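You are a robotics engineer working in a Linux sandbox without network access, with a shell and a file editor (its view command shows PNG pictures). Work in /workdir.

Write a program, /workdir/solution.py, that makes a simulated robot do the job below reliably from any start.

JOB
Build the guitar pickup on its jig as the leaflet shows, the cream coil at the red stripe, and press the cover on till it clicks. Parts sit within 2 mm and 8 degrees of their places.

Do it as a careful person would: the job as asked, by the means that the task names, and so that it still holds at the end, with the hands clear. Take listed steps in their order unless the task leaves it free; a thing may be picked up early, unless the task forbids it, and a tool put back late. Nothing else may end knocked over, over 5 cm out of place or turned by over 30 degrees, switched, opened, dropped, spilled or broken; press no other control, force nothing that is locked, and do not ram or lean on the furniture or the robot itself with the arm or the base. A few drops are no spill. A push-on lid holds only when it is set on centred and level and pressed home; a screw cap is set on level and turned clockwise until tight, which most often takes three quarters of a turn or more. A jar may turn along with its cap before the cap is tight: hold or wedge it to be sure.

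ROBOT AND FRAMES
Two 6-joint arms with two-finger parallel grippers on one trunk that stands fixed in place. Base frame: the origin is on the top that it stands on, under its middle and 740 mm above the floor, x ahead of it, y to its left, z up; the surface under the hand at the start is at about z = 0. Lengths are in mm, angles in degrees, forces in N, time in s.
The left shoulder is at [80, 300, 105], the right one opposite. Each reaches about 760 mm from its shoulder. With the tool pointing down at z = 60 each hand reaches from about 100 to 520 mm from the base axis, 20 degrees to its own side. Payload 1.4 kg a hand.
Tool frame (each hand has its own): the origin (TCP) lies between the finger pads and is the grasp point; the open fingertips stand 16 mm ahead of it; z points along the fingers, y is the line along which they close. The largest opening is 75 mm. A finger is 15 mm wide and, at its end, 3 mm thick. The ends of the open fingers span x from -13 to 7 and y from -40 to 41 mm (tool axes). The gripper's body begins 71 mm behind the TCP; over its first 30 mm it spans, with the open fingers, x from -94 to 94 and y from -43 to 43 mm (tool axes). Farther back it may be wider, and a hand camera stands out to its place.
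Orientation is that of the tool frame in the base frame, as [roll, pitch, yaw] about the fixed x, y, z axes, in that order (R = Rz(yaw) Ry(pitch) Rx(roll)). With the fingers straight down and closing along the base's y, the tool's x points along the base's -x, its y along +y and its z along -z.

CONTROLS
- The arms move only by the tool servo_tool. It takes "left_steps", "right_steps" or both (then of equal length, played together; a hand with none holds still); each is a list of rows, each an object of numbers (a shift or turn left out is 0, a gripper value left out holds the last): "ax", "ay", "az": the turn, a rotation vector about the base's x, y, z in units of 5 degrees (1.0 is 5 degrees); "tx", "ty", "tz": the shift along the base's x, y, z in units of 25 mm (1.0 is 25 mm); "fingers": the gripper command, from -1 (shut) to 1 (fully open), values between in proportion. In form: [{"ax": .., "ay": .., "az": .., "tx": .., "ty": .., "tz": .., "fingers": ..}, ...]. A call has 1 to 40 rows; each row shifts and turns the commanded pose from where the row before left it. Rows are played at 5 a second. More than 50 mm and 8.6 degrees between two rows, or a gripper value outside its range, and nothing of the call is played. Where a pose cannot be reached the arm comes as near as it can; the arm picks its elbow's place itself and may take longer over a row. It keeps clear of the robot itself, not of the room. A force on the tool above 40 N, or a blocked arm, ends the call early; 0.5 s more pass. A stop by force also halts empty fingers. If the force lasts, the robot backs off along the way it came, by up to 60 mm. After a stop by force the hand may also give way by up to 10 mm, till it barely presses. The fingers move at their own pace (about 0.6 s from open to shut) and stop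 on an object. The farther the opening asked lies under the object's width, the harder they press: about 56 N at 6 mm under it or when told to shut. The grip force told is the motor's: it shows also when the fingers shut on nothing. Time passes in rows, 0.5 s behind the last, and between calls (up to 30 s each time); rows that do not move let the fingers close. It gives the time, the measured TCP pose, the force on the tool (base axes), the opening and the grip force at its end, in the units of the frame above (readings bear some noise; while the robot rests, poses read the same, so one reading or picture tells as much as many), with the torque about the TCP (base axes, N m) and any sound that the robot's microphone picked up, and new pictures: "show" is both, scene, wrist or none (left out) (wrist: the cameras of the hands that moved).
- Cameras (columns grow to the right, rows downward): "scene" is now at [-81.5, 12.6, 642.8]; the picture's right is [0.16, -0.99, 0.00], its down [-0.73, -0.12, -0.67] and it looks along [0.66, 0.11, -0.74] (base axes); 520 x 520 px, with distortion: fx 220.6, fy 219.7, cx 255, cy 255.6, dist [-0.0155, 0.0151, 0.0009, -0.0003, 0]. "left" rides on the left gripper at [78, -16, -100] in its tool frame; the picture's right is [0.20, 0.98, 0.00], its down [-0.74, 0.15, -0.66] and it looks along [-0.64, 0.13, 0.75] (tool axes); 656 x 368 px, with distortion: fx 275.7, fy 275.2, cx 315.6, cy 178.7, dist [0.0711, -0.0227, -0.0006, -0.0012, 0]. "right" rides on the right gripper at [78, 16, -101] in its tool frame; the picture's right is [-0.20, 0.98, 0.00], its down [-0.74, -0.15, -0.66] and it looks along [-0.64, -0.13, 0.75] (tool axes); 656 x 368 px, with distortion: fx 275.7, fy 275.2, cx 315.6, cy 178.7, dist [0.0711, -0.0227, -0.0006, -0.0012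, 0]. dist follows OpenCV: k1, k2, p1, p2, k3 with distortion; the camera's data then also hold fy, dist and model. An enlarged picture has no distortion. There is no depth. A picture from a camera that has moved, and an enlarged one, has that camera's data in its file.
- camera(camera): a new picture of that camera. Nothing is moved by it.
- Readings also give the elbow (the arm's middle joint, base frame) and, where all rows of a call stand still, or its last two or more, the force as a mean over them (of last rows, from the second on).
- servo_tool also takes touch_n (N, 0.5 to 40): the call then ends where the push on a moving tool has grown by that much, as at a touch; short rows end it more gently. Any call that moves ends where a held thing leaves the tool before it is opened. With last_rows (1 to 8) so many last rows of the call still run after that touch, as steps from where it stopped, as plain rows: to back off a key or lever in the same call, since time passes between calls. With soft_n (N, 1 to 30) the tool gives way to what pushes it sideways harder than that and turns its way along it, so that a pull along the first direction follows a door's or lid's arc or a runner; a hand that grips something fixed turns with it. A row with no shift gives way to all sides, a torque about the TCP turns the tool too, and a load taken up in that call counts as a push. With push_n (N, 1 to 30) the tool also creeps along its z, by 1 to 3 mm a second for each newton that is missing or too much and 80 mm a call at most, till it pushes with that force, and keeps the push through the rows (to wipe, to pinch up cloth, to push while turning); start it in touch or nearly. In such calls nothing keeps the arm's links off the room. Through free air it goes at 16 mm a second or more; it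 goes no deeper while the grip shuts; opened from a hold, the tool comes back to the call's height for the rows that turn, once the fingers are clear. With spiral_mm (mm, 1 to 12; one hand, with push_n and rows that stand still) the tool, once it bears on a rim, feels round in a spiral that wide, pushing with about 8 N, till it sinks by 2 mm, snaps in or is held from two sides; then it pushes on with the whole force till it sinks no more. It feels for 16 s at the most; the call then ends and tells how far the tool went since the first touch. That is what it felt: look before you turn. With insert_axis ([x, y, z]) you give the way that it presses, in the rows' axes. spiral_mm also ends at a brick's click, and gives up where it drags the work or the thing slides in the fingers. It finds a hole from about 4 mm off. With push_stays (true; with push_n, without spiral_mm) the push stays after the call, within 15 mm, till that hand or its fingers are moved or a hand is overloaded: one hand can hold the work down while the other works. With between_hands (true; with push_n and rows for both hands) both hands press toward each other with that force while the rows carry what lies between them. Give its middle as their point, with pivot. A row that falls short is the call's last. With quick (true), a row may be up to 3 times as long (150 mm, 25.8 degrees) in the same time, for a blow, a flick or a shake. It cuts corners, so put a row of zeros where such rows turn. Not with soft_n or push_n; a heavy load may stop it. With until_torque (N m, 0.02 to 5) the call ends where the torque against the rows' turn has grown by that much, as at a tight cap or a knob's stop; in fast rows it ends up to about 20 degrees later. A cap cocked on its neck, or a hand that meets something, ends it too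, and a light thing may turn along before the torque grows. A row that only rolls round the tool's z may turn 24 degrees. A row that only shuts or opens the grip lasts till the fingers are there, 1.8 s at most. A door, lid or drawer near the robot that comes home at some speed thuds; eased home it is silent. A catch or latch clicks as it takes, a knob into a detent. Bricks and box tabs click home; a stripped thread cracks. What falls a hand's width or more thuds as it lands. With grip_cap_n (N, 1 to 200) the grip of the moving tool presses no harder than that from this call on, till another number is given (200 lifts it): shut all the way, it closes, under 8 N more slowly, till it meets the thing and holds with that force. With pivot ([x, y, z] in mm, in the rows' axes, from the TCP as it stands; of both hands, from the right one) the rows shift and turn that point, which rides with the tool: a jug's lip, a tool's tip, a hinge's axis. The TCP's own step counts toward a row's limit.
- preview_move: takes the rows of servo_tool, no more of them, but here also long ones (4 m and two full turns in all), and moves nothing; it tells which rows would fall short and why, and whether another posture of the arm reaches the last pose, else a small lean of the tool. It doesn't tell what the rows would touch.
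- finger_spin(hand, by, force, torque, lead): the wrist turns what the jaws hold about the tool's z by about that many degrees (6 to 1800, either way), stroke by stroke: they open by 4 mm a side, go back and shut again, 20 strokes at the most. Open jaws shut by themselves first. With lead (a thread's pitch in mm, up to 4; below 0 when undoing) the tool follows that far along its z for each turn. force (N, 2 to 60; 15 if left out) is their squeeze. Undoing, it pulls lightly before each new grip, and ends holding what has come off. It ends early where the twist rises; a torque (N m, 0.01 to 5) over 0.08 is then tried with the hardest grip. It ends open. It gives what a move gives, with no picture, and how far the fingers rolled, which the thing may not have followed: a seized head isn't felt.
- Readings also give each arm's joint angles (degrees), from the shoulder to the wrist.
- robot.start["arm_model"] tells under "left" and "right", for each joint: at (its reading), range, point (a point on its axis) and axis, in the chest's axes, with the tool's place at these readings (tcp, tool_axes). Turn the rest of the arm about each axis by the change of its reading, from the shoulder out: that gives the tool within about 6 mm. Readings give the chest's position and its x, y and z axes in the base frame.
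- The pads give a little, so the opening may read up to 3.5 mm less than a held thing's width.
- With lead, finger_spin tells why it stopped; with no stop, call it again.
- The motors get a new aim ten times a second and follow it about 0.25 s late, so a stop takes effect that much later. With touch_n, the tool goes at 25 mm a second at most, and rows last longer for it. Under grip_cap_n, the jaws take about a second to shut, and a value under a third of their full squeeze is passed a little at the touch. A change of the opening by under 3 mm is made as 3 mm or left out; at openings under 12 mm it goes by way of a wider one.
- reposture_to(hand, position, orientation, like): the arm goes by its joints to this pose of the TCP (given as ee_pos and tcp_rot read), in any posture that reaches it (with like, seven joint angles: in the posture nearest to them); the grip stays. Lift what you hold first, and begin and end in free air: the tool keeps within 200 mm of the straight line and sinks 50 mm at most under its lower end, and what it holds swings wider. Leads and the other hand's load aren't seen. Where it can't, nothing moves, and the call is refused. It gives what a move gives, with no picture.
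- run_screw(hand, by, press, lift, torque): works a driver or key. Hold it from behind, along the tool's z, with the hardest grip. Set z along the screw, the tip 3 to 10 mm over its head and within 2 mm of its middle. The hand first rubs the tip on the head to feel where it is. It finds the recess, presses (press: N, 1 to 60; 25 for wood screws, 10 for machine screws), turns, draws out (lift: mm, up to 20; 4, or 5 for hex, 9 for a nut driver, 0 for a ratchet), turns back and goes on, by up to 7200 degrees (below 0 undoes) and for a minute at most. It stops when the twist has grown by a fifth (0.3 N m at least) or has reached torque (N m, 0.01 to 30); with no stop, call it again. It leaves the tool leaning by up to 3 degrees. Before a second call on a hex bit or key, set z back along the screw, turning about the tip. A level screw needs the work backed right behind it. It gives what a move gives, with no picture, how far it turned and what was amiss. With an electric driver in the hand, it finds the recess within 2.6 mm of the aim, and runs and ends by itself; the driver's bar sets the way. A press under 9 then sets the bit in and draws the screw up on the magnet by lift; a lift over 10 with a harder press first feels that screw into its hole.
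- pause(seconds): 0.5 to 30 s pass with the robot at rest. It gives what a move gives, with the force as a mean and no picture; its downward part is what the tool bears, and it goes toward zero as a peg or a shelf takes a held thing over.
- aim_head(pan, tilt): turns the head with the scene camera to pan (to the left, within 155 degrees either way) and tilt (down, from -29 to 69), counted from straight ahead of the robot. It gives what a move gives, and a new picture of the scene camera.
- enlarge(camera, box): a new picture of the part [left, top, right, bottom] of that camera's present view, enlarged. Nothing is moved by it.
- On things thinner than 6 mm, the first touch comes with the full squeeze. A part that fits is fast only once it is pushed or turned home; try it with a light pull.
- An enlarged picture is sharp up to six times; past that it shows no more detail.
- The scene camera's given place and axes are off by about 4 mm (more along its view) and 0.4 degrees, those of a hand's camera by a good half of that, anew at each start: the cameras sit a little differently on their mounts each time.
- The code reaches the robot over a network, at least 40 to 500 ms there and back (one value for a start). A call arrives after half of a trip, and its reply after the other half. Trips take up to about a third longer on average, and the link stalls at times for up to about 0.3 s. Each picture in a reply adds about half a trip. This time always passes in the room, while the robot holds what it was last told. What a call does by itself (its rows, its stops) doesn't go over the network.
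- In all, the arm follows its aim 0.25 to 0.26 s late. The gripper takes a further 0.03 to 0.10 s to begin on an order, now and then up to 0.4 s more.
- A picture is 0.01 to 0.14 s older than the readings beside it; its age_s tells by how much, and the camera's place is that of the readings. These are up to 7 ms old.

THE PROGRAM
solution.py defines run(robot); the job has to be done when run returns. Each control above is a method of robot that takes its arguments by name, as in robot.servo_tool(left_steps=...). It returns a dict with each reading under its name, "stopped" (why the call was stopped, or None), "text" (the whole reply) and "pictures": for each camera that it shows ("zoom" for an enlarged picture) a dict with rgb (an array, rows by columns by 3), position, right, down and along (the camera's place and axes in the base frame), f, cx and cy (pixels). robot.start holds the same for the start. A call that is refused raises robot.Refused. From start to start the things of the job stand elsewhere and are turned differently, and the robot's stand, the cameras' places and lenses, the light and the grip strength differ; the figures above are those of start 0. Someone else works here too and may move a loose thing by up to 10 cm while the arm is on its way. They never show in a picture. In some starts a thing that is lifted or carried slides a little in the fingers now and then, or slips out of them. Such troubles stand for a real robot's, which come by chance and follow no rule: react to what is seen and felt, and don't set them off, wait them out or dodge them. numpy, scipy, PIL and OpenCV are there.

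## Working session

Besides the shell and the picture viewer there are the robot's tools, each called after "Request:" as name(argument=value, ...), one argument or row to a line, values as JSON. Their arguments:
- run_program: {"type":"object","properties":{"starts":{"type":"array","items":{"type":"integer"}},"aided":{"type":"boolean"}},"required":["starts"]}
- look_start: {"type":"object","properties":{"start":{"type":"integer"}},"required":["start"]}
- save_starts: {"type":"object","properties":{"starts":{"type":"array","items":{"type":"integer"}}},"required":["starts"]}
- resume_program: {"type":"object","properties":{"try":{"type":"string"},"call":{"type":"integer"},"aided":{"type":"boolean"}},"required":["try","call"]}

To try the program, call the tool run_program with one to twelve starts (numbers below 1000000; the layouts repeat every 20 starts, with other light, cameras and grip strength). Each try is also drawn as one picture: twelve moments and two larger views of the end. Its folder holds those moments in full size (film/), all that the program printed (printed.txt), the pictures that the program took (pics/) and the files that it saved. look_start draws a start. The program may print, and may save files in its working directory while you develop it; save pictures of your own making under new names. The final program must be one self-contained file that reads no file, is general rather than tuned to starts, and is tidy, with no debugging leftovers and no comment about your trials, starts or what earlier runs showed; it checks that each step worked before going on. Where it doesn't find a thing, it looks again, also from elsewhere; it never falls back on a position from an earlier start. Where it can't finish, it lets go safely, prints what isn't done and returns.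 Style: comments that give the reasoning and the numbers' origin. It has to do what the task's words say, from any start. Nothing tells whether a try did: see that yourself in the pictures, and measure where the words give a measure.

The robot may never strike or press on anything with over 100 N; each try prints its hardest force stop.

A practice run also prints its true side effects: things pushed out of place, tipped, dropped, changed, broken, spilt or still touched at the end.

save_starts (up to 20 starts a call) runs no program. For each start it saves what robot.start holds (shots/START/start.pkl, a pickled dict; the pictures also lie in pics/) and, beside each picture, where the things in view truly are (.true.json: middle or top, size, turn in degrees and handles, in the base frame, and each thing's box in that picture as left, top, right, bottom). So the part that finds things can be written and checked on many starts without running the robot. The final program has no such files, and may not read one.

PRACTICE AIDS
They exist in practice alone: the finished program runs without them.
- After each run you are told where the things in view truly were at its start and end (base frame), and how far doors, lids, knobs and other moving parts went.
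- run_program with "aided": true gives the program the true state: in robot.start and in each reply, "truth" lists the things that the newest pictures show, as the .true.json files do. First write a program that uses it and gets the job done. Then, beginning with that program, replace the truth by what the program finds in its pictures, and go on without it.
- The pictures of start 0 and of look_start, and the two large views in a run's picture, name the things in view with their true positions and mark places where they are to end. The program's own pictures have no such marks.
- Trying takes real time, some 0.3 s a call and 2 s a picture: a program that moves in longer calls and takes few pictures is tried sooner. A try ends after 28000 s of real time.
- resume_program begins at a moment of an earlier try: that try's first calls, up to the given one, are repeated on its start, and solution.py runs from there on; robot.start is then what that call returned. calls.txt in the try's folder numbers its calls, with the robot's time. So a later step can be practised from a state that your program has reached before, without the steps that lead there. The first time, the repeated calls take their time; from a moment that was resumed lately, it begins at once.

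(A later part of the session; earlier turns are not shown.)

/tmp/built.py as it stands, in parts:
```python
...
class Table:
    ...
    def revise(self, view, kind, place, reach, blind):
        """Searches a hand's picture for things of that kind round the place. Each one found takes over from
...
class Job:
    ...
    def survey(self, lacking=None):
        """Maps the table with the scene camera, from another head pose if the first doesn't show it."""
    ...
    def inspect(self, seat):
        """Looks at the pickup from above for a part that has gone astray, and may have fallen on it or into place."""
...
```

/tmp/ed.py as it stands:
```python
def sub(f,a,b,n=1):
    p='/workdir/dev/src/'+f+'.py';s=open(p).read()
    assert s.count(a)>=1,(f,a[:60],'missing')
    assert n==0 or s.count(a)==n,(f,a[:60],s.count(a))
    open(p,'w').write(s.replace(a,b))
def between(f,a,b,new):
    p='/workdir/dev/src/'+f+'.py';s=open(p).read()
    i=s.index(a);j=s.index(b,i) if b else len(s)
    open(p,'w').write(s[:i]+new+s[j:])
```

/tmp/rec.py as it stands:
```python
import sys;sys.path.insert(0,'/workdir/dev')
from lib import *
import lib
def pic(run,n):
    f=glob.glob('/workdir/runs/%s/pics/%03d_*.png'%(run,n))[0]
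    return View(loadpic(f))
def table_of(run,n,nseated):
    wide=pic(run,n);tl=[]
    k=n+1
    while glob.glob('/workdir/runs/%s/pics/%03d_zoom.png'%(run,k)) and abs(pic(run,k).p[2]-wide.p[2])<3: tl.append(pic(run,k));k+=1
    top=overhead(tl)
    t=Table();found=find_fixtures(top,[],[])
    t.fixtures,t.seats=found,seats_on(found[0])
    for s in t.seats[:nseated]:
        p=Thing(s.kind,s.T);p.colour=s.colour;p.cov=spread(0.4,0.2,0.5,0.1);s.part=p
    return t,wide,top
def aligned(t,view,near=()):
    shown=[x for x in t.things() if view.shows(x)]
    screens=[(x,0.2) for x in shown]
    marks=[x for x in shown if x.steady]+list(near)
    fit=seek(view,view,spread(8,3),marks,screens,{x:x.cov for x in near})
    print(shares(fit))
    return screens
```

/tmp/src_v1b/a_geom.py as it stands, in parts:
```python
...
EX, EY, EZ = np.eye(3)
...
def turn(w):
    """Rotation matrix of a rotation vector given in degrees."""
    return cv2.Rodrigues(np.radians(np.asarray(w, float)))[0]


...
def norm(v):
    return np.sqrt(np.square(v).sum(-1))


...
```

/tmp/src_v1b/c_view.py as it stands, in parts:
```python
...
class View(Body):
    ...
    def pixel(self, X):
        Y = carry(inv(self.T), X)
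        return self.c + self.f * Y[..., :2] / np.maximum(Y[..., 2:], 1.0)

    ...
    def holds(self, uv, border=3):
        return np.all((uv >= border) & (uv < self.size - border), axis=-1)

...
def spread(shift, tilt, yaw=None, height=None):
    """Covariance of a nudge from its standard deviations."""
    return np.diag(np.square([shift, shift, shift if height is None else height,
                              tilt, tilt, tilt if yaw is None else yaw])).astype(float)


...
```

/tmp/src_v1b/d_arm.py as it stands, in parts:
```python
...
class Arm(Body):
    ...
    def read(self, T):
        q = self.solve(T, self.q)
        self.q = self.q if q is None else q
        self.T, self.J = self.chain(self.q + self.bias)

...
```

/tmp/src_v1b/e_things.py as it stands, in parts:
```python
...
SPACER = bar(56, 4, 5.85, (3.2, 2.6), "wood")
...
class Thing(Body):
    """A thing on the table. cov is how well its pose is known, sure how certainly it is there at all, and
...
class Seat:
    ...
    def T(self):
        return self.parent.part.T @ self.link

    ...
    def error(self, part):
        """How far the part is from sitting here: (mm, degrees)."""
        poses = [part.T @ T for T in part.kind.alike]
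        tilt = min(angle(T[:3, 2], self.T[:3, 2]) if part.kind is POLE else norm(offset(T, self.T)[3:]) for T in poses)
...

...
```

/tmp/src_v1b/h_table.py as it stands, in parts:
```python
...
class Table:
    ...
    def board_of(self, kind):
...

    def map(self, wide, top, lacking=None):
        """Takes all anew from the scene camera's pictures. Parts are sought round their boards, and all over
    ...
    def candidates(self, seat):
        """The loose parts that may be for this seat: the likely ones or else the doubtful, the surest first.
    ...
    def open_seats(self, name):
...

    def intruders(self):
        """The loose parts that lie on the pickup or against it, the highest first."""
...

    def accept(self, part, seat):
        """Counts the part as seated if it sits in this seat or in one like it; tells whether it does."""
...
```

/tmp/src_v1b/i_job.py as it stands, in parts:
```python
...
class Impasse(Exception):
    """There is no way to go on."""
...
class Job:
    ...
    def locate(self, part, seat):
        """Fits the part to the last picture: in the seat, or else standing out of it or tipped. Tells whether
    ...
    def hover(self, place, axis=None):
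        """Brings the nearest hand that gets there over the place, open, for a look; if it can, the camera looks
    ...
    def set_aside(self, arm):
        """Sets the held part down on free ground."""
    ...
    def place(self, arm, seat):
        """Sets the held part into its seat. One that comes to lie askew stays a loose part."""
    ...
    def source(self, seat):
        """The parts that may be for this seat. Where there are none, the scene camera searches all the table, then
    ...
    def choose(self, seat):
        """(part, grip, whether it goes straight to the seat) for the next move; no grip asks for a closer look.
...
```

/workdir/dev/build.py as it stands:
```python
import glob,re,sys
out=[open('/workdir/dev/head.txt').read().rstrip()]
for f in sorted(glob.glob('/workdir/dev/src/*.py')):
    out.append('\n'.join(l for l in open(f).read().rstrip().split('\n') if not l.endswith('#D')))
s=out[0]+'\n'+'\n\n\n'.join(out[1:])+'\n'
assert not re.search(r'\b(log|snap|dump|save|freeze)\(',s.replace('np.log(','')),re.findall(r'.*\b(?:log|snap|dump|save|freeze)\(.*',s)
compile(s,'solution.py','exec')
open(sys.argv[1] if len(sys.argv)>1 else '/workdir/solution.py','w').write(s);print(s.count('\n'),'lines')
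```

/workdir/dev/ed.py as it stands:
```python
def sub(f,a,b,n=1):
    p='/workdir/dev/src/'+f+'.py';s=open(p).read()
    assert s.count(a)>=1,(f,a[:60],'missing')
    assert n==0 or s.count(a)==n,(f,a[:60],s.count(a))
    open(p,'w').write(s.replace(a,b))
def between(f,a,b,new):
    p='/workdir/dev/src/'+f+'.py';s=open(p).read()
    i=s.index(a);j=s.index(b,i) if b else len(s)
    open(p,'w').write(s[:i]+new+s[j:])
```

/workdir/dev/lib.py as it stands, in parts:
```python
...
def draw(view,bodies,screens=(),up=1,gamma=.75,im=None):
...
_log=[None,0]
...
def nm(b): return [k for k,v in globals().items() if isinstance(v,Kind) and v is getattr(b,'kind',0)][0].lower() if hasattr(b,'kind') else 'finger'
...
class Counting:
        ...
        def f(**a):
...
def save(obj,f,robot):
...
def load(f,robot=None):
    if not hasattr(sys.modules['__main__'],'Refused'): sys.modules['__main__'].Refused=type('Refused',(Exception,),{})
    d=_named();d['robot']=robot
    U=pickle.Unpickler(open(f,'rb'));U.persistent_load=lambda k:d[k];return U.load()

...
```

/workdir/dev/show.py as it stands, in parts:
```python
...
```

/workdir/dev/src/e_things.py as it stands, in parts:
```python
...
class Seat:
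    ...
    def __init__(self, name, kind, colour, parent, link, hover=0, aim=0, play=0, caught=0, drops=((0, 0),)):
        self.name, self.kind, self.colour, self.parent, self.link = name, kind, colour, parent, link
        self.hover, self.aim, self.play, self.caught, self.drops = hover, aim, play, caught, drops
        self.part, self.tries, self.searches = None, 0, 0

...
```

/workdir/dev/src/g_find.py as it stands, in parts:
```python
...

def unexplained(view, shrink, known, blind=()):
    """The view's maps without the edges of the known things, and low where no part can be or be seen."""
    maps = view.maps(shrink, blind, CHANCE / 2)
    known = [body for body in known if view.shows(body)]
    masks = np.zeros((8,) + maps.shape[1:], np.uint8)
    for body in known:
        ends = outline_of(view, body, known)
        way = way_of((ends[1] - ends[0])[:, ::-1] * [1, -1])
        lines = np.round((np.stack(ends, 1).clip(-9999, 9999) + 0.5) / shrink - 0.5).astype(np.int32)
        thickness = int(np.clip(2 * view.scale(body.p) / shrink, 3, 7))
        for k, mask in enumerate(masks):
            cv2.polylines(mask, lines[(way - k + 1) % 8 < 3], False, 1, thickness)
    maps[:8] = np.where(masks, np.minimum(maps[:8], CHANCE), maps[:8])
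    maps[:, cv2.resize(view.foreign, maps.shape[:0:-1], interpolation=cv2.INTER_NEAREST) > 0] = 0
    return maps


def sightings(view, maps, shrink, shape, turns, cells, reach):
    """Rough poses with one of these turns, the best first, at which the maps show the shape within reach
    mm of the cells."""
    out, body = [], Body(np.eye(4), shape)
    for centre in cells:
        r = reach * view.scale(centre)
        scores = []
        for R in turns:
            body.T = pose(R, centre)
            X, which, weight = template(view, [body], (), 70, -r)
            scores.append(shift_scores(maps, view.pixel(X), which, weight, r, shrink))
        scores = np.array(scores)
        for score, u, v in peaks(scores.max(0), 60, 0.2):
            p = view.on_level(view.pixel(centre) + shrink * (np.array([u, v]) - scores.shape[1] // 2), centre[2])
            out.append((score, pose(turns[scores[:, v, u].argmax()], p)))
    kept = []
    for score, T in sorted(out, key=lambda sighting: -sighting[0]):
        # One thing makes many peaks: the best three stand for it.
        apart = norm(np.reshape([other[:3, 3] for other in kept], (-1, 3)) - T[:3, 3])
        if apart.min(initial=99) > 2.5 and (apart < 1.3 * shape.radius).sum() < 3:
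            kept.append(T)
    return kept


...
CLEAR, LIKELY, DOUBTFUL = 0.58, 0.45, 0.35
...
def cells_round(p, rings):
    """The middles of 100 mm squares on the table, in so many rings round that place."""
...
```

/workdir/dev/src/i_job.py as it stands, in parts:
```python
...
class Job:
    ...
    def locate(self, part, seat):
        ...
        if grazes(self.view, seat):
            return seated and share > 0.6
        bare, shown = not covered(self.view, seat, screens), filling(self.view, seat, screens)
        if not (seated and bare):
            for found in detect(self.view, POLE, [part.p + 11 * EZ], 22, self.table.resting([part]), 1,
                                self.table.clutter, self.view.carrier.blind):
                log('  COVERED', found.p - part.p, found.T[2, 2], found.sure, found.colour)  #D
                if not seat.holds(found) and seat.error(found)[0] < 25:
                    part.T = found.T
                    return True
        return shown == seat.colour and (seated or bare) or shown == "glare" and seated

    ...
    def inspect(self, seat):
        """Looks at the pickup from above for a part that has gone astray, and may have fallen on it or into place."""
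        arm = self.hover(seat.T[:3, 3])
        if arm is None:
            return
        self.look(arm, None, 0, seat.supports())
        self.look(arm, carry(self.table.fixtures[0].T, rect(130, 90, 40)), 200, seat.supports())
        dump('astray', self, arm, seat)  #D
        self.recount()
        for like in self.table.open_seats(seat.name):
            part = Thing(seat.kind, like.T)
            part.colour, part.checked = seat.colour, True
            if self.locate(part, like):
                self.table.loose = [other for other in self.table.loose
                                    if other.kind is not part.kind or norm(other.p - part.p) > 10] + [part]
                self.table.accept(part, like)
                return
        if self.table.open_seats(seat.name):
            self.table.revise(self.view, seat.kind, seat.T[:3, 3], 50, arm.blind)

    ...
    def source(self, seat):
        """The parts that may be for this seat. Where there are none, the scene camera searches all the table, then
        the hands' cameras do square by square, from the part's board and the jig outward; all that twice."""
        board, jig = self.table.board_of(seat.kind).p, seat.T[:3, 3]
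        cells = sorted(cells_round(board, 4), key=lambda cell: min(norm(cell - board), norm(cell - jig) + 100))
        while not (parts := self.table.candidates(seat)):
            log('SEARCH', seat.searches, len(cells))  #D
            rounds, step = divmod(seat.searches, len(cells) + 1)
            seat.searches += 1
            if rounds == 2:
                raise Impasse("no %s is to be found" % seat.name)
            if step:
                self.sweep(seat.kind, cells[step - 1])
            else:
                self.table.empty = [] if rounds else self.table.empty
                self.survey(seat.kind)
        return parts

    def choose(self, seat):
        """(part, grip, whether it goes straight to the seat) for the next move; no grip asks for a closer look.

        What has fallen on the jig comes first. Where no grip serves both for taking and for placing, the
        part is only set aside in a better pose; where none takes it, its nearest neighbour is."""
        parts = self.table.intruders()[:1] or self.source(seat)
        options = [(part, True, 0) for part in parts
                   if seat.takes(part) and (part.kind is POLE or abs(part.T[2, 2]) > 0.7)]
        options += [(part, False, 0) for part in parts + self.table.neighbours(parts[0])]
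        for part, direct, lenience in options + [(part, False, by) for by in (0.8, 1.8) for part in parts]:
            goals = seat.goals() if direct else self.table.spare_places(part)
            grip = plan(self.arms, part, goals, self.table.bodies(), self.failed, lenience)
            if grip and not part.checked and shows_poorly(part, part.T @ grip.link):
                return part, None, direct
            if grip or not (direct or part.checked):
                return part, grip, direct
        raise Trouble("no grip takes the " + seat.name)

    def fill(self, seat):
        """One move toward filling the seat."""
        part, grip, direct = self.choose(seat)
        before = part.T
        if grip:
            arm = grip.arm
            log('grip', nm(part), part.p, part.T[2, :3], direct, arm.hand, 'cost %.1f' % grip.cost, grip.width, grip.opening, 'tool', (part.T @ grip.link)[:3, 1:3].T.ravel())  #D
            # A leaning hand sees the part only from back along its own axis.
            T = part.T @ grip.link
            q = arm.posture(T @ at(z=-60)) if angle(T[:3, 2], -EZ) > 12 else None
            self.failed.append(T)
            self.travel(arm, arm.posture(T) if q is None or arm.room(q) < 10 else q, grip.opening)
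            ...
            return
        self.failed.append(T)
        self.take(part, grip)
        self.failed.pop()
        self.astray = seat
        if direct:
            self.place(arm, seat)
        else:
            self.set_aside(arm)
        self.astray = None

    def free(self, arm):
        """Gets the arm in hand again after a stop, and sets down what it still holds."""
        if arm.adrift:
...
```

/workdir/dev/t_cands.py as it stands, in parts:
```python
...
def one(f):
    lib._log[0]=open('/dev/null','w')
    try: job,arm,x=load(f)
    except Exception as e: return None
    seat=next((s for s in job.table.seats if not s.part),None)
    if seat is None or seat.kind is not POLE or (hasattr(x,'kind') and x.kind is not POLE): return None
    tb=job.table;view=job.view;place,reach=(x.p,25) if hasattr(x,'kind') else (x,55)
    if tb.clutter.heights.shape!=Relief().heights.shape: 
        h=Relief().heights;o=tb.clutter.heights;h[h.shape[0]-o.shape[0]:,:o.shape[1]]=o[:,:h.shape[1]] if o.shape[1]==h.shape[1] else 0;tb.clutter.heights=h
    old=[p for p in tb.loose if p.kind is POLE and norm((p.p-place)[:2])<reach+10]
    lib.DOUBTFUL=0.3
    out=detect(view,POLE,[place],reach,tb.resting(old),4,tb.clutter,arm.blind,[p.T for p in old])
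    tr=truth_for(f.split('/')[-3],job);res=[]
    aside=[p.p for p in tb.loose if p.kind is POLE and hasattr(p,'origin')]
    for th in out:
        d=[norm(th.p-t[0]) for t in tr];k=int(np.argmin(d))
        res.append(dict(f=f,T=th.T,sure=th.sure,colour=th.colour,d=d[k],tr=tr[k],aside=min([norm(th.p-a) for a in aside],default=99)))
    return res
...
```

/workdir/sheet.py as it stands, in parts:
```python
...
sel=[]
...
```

```bash
cd /workdir/dev; ls ../runs/039_start103/pics | grep scene.png; python3 ../sheet.py 039_start103 5 320 145-160,175-200,215-240; cat > /tmp/t13.py <<'EOF'
import os;os.environ['NOSNAP']='1'
exec(open('/tmp/rec.py').read())
lib.log=lambda *a:print(*a)
run='039_start103'
t,wide,top=table_of(run,6,0);t.map(wide,top);t.loose=[]
for s in t.seats[:3]:
    p=Thing(s.kind,s.T);p.colour=s.colour;p.cov=spread(0.4,0.2,0.5,0.1);s.part=p
save(t,'/tmp/t103.pkl',None)
EOF
python3 /tmp/t13.py
```

```text
000_scene.png
006_scene.png
165_scene.png
178_scene.png
332_scene.png
364_scene.png
41 [145, 149, 150, 154, 160, 175, 176, 177, 179, 180, 181, 182, 183, 184, 185, 186, 187, 188, 189, 190, 193, 194, 196, 197, 199, 200, 215, 216, 218, 219, 221, 222, 225, 226, 229, 230, 232, 233, 237, 238, 240]
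FIXTURE MOVED [-1.66  0.12 -0.    0.   -0.   -0.  ]
FIXTURE MOVED [-1.65  0.09  0.    0.   -0.    0.01]
FIXTURE MOVED [-1.69  0.15  0.    0.   -0.   -0.01]
MAP ba 0.68 mag0.79 spw0.72 spw0.69 boc0.83 bob0.81 co 0.79 pog0.81 pog0.77 pog0.73 pog0.72 pos0.65 pog0.64 pos0.60 pos0.60 pos0.60 pos0.58 pos0.58 pog0.56 pos0.42
```

View /tmp/a.png

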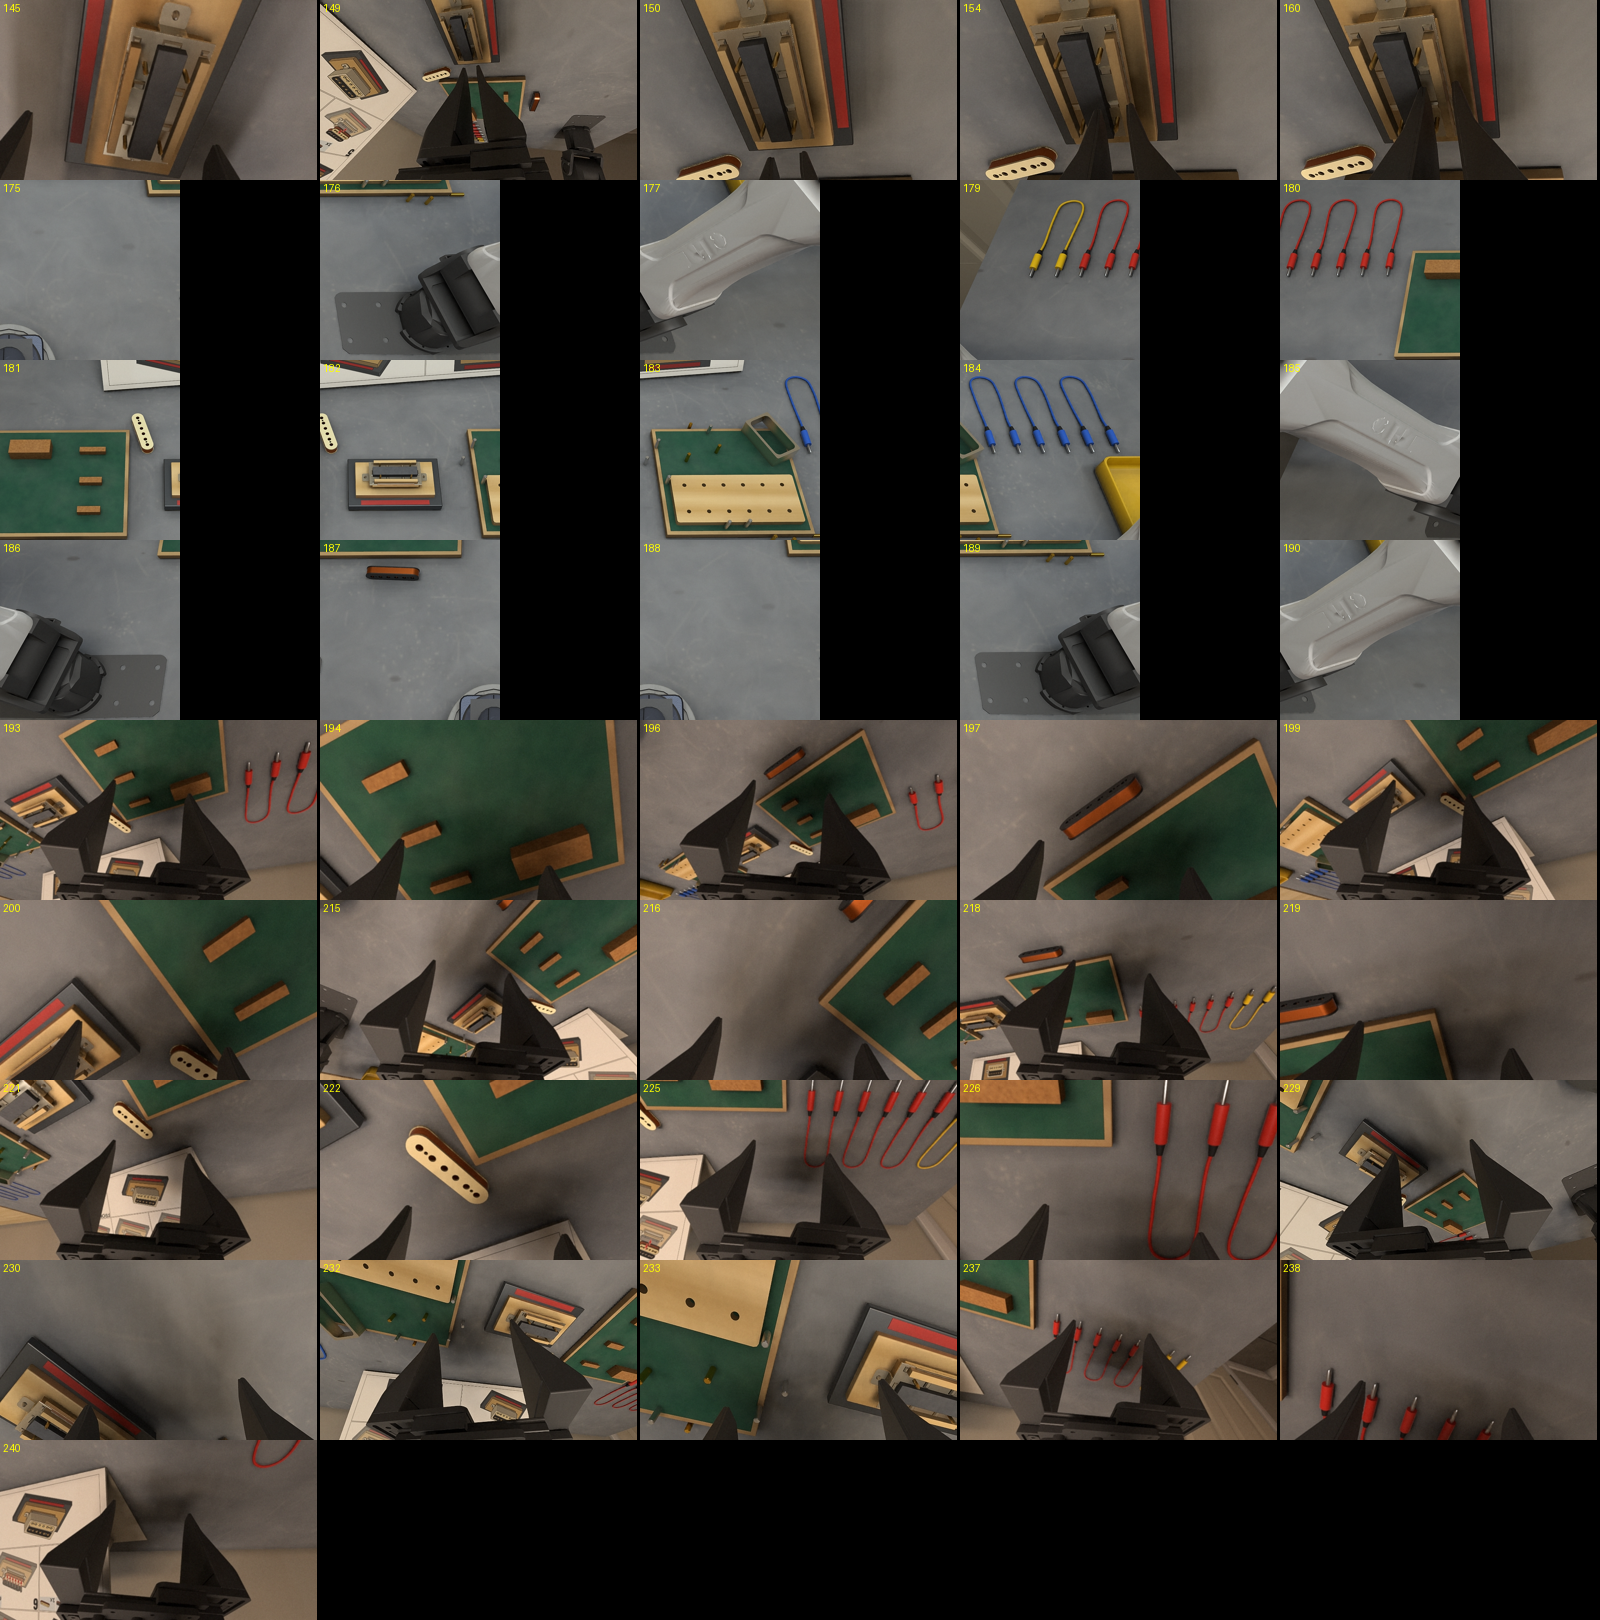

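```bash
cd /workdir/dev; cat > /tmp/t14.py <<'EOF'
import os;os.environ['NOSNAP']='1'
exec(open('/tmp/rec.py').read())
lib.log=lambda *a:print(*a)
run='039_start103'
ims=[]
for n in (145,150,154):
    t=load('/tmp/t103.pkl')
    v=pic(run,n)
    sc=aligned(t,v,[t.seats[0].part])
    job=Job.__new__(Job);job.table,job.view,job.screens=t,v,sc
    s=t.seats[3];p=Thing(SPACER,s.T);p.colour='wood'
    print(n,job.locate(p,s),s.error(p))
    q=Thing(SPACER,s.T)
    u,w=(v.pixel(s.T[:3,3])*3).astype(int)
    ims.append(np.hstack([cv2.resize(draw(v,[x],sc,3)[max(0,w-500):w+500,max(0,u-200):u+200],(260,650)) for x in (p,q)]))
cv2.imwrite('/tmp/a.png',np.hstack(ims)[...,::-1])
EOF
python3 /tmp/t14.py
```

```text
jig 0.76/195 baseplate 0.73/231
     locate [-0.71  0.26 -0.08  0.07 -0.05  0.08] 0.73
     locate [-0.57  0.43  0.19  0.3  -4.14  0.08] 0.74
     locate [-0.75  0.43  0.17  0.24  0.37  0.03] 0.71
     locate [ -0.01   0.53   0.49   0.28 -15.59   0.03] 0.68
     locate [-0.25 -0.02  0.4  -1.97 14.64 -0.47] 0.27
     locate [-0.81  0.23  1.38  3.52 -2.08  0.49] 0.75
     locate [-0.92  0.59  1.38 -1.08 -0.48 -0.1 ] 0.77
     locate [-0.8   0.39  3.16  6.72 -7.11  0.6 ] 0.82
     locate [-0.43  0.45  3.27 -5.21  2.33 -0.74] 0.36
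  PLACED [-0.8   0.39  3.16  6.72 -7.11  0.6 ] 0.82
145 True (np.float64(3.280736496003571), np.float64(9.801688337259066))
jig 0.76/212 baseplate 0.77/202
     locate [-0.7   0.29  0.02  0.19 -0.04  0.02] 0.89
     locate [-0.65  0.28  0.13  0.31 -2.23  0.08] 0.88
     locate [-0.83  0.14  0.25  0.14  1.66 -0.01] 0.87
     locate [  0.07   0.28   0.37   0.26 -16.74   0.02] 0.82
     locate [-0.16  0.15  0.47  0.39 17.14  0.08] 0.22
     locate [-0.97  0.18  1.24  1.95 -1.31  0.47] 0.83
     locate [-1.    0.14  1.24 -1.94 -0.53 -0.52] 0.83
     locate [-1.3   0.49  3.22  6.99 -5.09  1.55] 0.8
     locate [-1.22  0.13  3.22 -6.06 -4.49 -0.54] 0.55
  PLACED [-0.7   0.29  0.02  0.19 -0.04  0.02] 0.89
150 True (np.float64(0.7537738696918042), np.float64(0.19348641680438497))
jig 0.69/180 coil_board 0.60/1 baseplate 0.66/203
     locate [-0.67  0.24  0.01 -0.01 -0.03 -0.14] 0.78
     locate [-0.56  0.23  0.13  0.06 -3.4  -0.11] 0.77
     locate [-0.79  0.15  0.24  0.08  1.27 -0.09] 0.77
     locate [  0.15  -0.11   0.32  -0.36 -17.47  -0.14] 0.75
     locate [ 0.25  0.18  0.51  0.72 17.42 -0.81] 0.26
     locate [-0.68  0.47  1.8   4.1  -1.82 -0.16] 0.48
     locate [ 0.16 -0.02  1.42 -2.84 -3.08 -0.56] 0.38
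     locate [-0.04 -0.08  3.29  6.42 -0.46 -1.86] 0.39
     locate [-0.27  0.07  3.3  -6.5  -2.93 -1.39] 0.39
  PLACED [-0.67  0.24  0.01 -0.01 -0.03 -0.14] 0.78
154 True (np.float64(0.7114816989447871), np.float64(0.14494115598866272))
```

View /tmp/a.png

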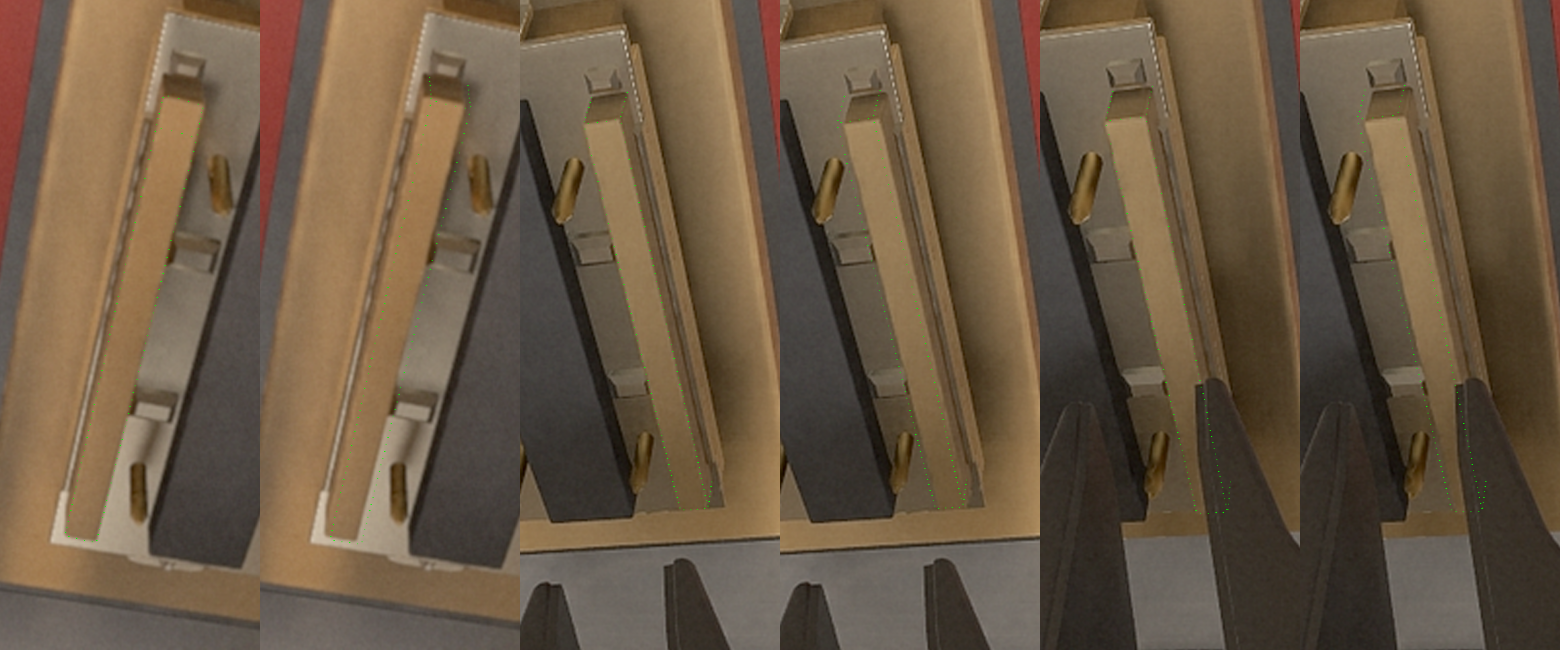

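```bash
cd /workdir/dev; python3 - <<'EOF'
from ed import *
sub('i_job','''        """Looks at the pickup from above for a part that has gone astray, and may have fallen on it or into place."""
        arm = self.hover(seat.T[:3, 3])
''','''        """Looks at the pickup from above, each time from another side, for a part that has gone astray and may
        have fallen on it or into place."""
        arm = self.hover(seat.T[:3, 3], turn(70 * seat.looks * EZ) @ EX if seat.looks else None)
        seat.looks += 1
''')
sub('e_things','self.part, self.tries, self.searches = None, 0, 0','self.part, self.tries, self.searches, self.looks = None, 0, 0, 0')
sub('i_job','''                    part.T = found.T
''','''                    part.T, part.checked = found.T, found.sure > CLEAR
''')
between('i_job','''        """The parts that may be for this seat. Where there are none''','''    def choose(''','''        """The parts that may be for this seat. Where there are none, the scene camera searches all the table, then
        the hands' cameras do square by square, from the part's board and the jig outward, and look at the pickup
        in between; all that twice."""
        board, jig = self.table.board_of(seat.kind).p, seat.T[:3, 3]
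        cells = sorted(cells_round(board, 4), key=lambda cell: min(norm(cell - board), norm(cell - jig) + 100))
        steps = [(self.survey, seat.kind)]
        for k, cell in enumerate(cells):
            steps += [(self.inspect, seat)] * (k % 7 == 0) + [(self.sweep, seat.kind, cell)]
        while not (seat.part or self.table.candidates(seat)):
            log('SEARCH', seat.searches, len(steps))  #D
            if seat.searches == 2 * len(steps):
                raise Impasse("no %s is to be found" % seat.name)
            if seat.searches == len(steps):
                self.table.empty = []
            step, *arguments = steps[seat.searches % len(steps)]
            seat.searches += 1
            step(*arguments)
        return self.table.candidates(seat)

''')
EOF
python3 ../sheet.py 039_start105 5 320 262-286,299-312
```

```text
14 [262, 266, 268, 269, 272, 275, 279, 281, 283, 300, 301, 304, 307, 309]
```

View /tmp/a.png

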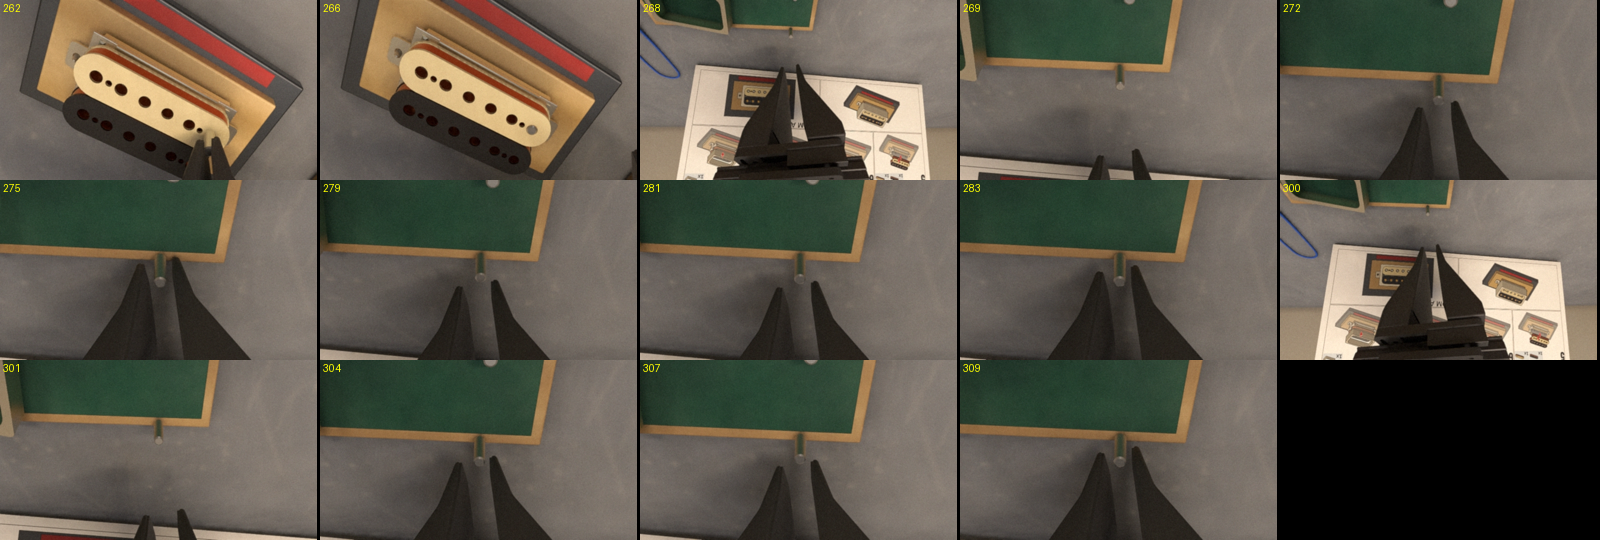

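```bash
cd /workdir/dev; python3 - <<'EOF'
from ed import *
sub('i_job','''    def choose(self, seat):''','''    def choose(self, seat, parts):''')
sub('i_job','''        What has fallen on the jig comes first. Where no grip serves both for taking and for placing, the
        part is only set aside in a better pose; where none takes it, its nearest neighbour is."""
        parts = self.table.intruders()[:1] or self.source(seat)
''','''        Where no grip serves both for taking and for placing, the part is only set aside in a better pose;
        where none takes it, its nearest neighbour is."""
''')
sub('i_job','''        """One move toward filling the seat."""
        part, grip, direct = self.choose(seat)
''','''        """One move toward filling the seat. What has fallen on the jig comes first."""
        parts = self.table.intruders()[:1] or self.source(seat)
        if seat.part:   # the search has found it in its place
            return
        part, grip, direct = self.choose(seat, parts)
''')
sub('i_job','''            self.set_aside(arm)
        self.astray = None

''','''            self.set_aside(arm)
        # One view can't tell a tilt toward the camera, so a part that seems askew is looked at from elsewhere.
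        self.astray = seat if direct and part in self.table.loose else None

''')
EOF
cat > /tmp/t15.py <<'EOF'
import sys; sys.path.insert(0,'/workdir/dev')
import os;os.environ['NOSNAP']='1'
from lib import *
import lib
from multiprocessing import Pool
def one(f):
    lib._log[0]=open('/dev/null','w')
    d=load(f);job,arm,seat=d[0],d[1],d[-1];t=job.table
    k=t.seats.index(seat)
    if k>=17: return []
    part=d[2]
    if not (job.locate(part,seat) and t.accept(part,seat)): return [(f[5:-4],k,'NOT PLACED',seat.error(part))]
    nxt=next(s for s in t.seats if not s.part)
    out=[]
    for like in t.open_seats(nxt.name)[:2]:
        p=Thing(like.kind,like.T);p.colour,p.checked=like.colour,True
        ok=job.locate(p,like)
        out.append((f[5:-4],t.seats.index(like),'FALSE SEATED' if ok and like.holds(p) else 'phantom' if ok else 'ok',np.round(like.error(p),1),p.checked))
    return out
if __name__=='__main__':
    fs=sorted(glob.glob('/workdir/runs/03[78]*/o/*placed.pkl'));os.chdir('/workdir');fs=[f[9:] for f in fs]
    with Pool(2) as P: R=sum(P.map(one,fs),[])
    print(len(fs),len(R))
    for r in R:
        if r[2]!='ok': print(*r)
EOF
time timeout 500 python3 /tmp/t15.py
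```

```text
209 323
037_start36/o/043_placed 3 phantom [3.6 6.6] True
037_start36/o/243_placed 12 phantom [20.4  0.2] False
037_start36/o/243_placed 13 phantom [17.   0.2] False
037_start51/o/159_placed 10 NOT PLACED (np.float64(17.472632142210347), 0.2722292159747772)
038_start33/o/219_placed 13 NOT PLACED (np.float64(12.57916949103522), 89.92682019741697)
038_start61/o/141_placed 10 NOT PLACED (np.float64(12.663585737711506), 89.79237690821185)
real	0m32.876s
user	0m58.439s
sys	0m1.090s
```

```bash
cd /workdir/dev; cat > /tmp/t16.py <<'EOF'
import sys; sys.path.insert(0,'/workdir/dev')
import os;os.environ['NOSNAP']='1'
from lib import *
import lib,re
from multiprocessing import Pool
new=lib.unexplained
s=open('/tmp/src_v1b/g_find.py').read();s=s[s.index('def unexplained('):s.index('def sightings(')]
exec(s,lib.__dict__);old=lib.unexplained
def one(f):
    lib._log[0]=open('/dev/null','w')
    res=[];ts=[]
    for u in (old,new):
        lib.unexplained=u
        d=load(f);job=d[0];t=job.table;t0=time.time()
        if 'survey' in f:
            t.map(d[1],d[2]);res.append(t.loose)
        else:
            arm,part=d[1],d[2]
            res.append(t.revise(job.view,part.kind,part.p,25,arm.blind))
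        ts.append(time.time()-t0)
    a,b=res;out=[]
    for tag,x,y in (('lost',a,b),('gained',b,a)):
        for p in x:
            m=[q for q in y if q.kind is p.kind and norm(q.p-p.p)<2]
            if not m and p.sure>0.4: out.append('%s %s %s %.2f'%(tag,nm(p),p.p.round(),p.sure))
            elif m and tag=='lost' and abs(m[0].sure-p.sure)>0.05: out.append('%s %.2f->%.2f'%(nm(p),p.sure,m[0].sure))
    return f[5:-4],np.round(ts,1),out
if __name__=='__main__':
    os.chdir('/workdir');fs=sorted(glob.glob('runs/03[78]*/o/*survey.pkl'))[::2]+sorted(glob.glob('runs/03[78]*/o/*inspect.pkl'))[::2]
    with Pool(2) as P: R=P.map(one,fs,1)
    print(len(R),np.sum([r[1] for r in R],0))
    for r in R:
        if r[2]: print(*r)
EOF
time timeout 400 python3 /tmp/t16.py; python3 build.py /tmp/built.py; python3 /tmp/unused.py; awk 'length>120' /tmp/built.py
```

```text
114 [353.2 356. ]
038_start34/o/000_survey [16.1 16.2] ['gained pole [ 308. -326.   14.] 0.40']
037_start51/o/162_inspect [0.9 1.1] ['pole 0.47->0.52']
038_start61/o/162_inspect [0.9 1. ] ['gained pole [ 429. -209.    2.] 0.46']
2544 lines
once []
undefined set()
unread follow way
unread seats_on metal
unread seats_on coil
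unread finger_points x
unread sweeps_clear skin
unread sweeps_clear way
unread blobs n
unread blobs labels
unread outline_of E
unread streak clear
unread judge which
unread judge weight
unread robot_bases shape
unread intruders back
real	5m57.827s
user	11m25.014s
sys	0m11.605s
```

```bash
cd /workdir; python3 dev/build.py; cp solution.py /tmp/solution_v2.py; rm -rf /tmp/src_v2; cp -r dev/src /tmp/src_v2; python3 -c "import ast;ast.parse(open('solution.py').read())"
```

```text
2544 lines
```

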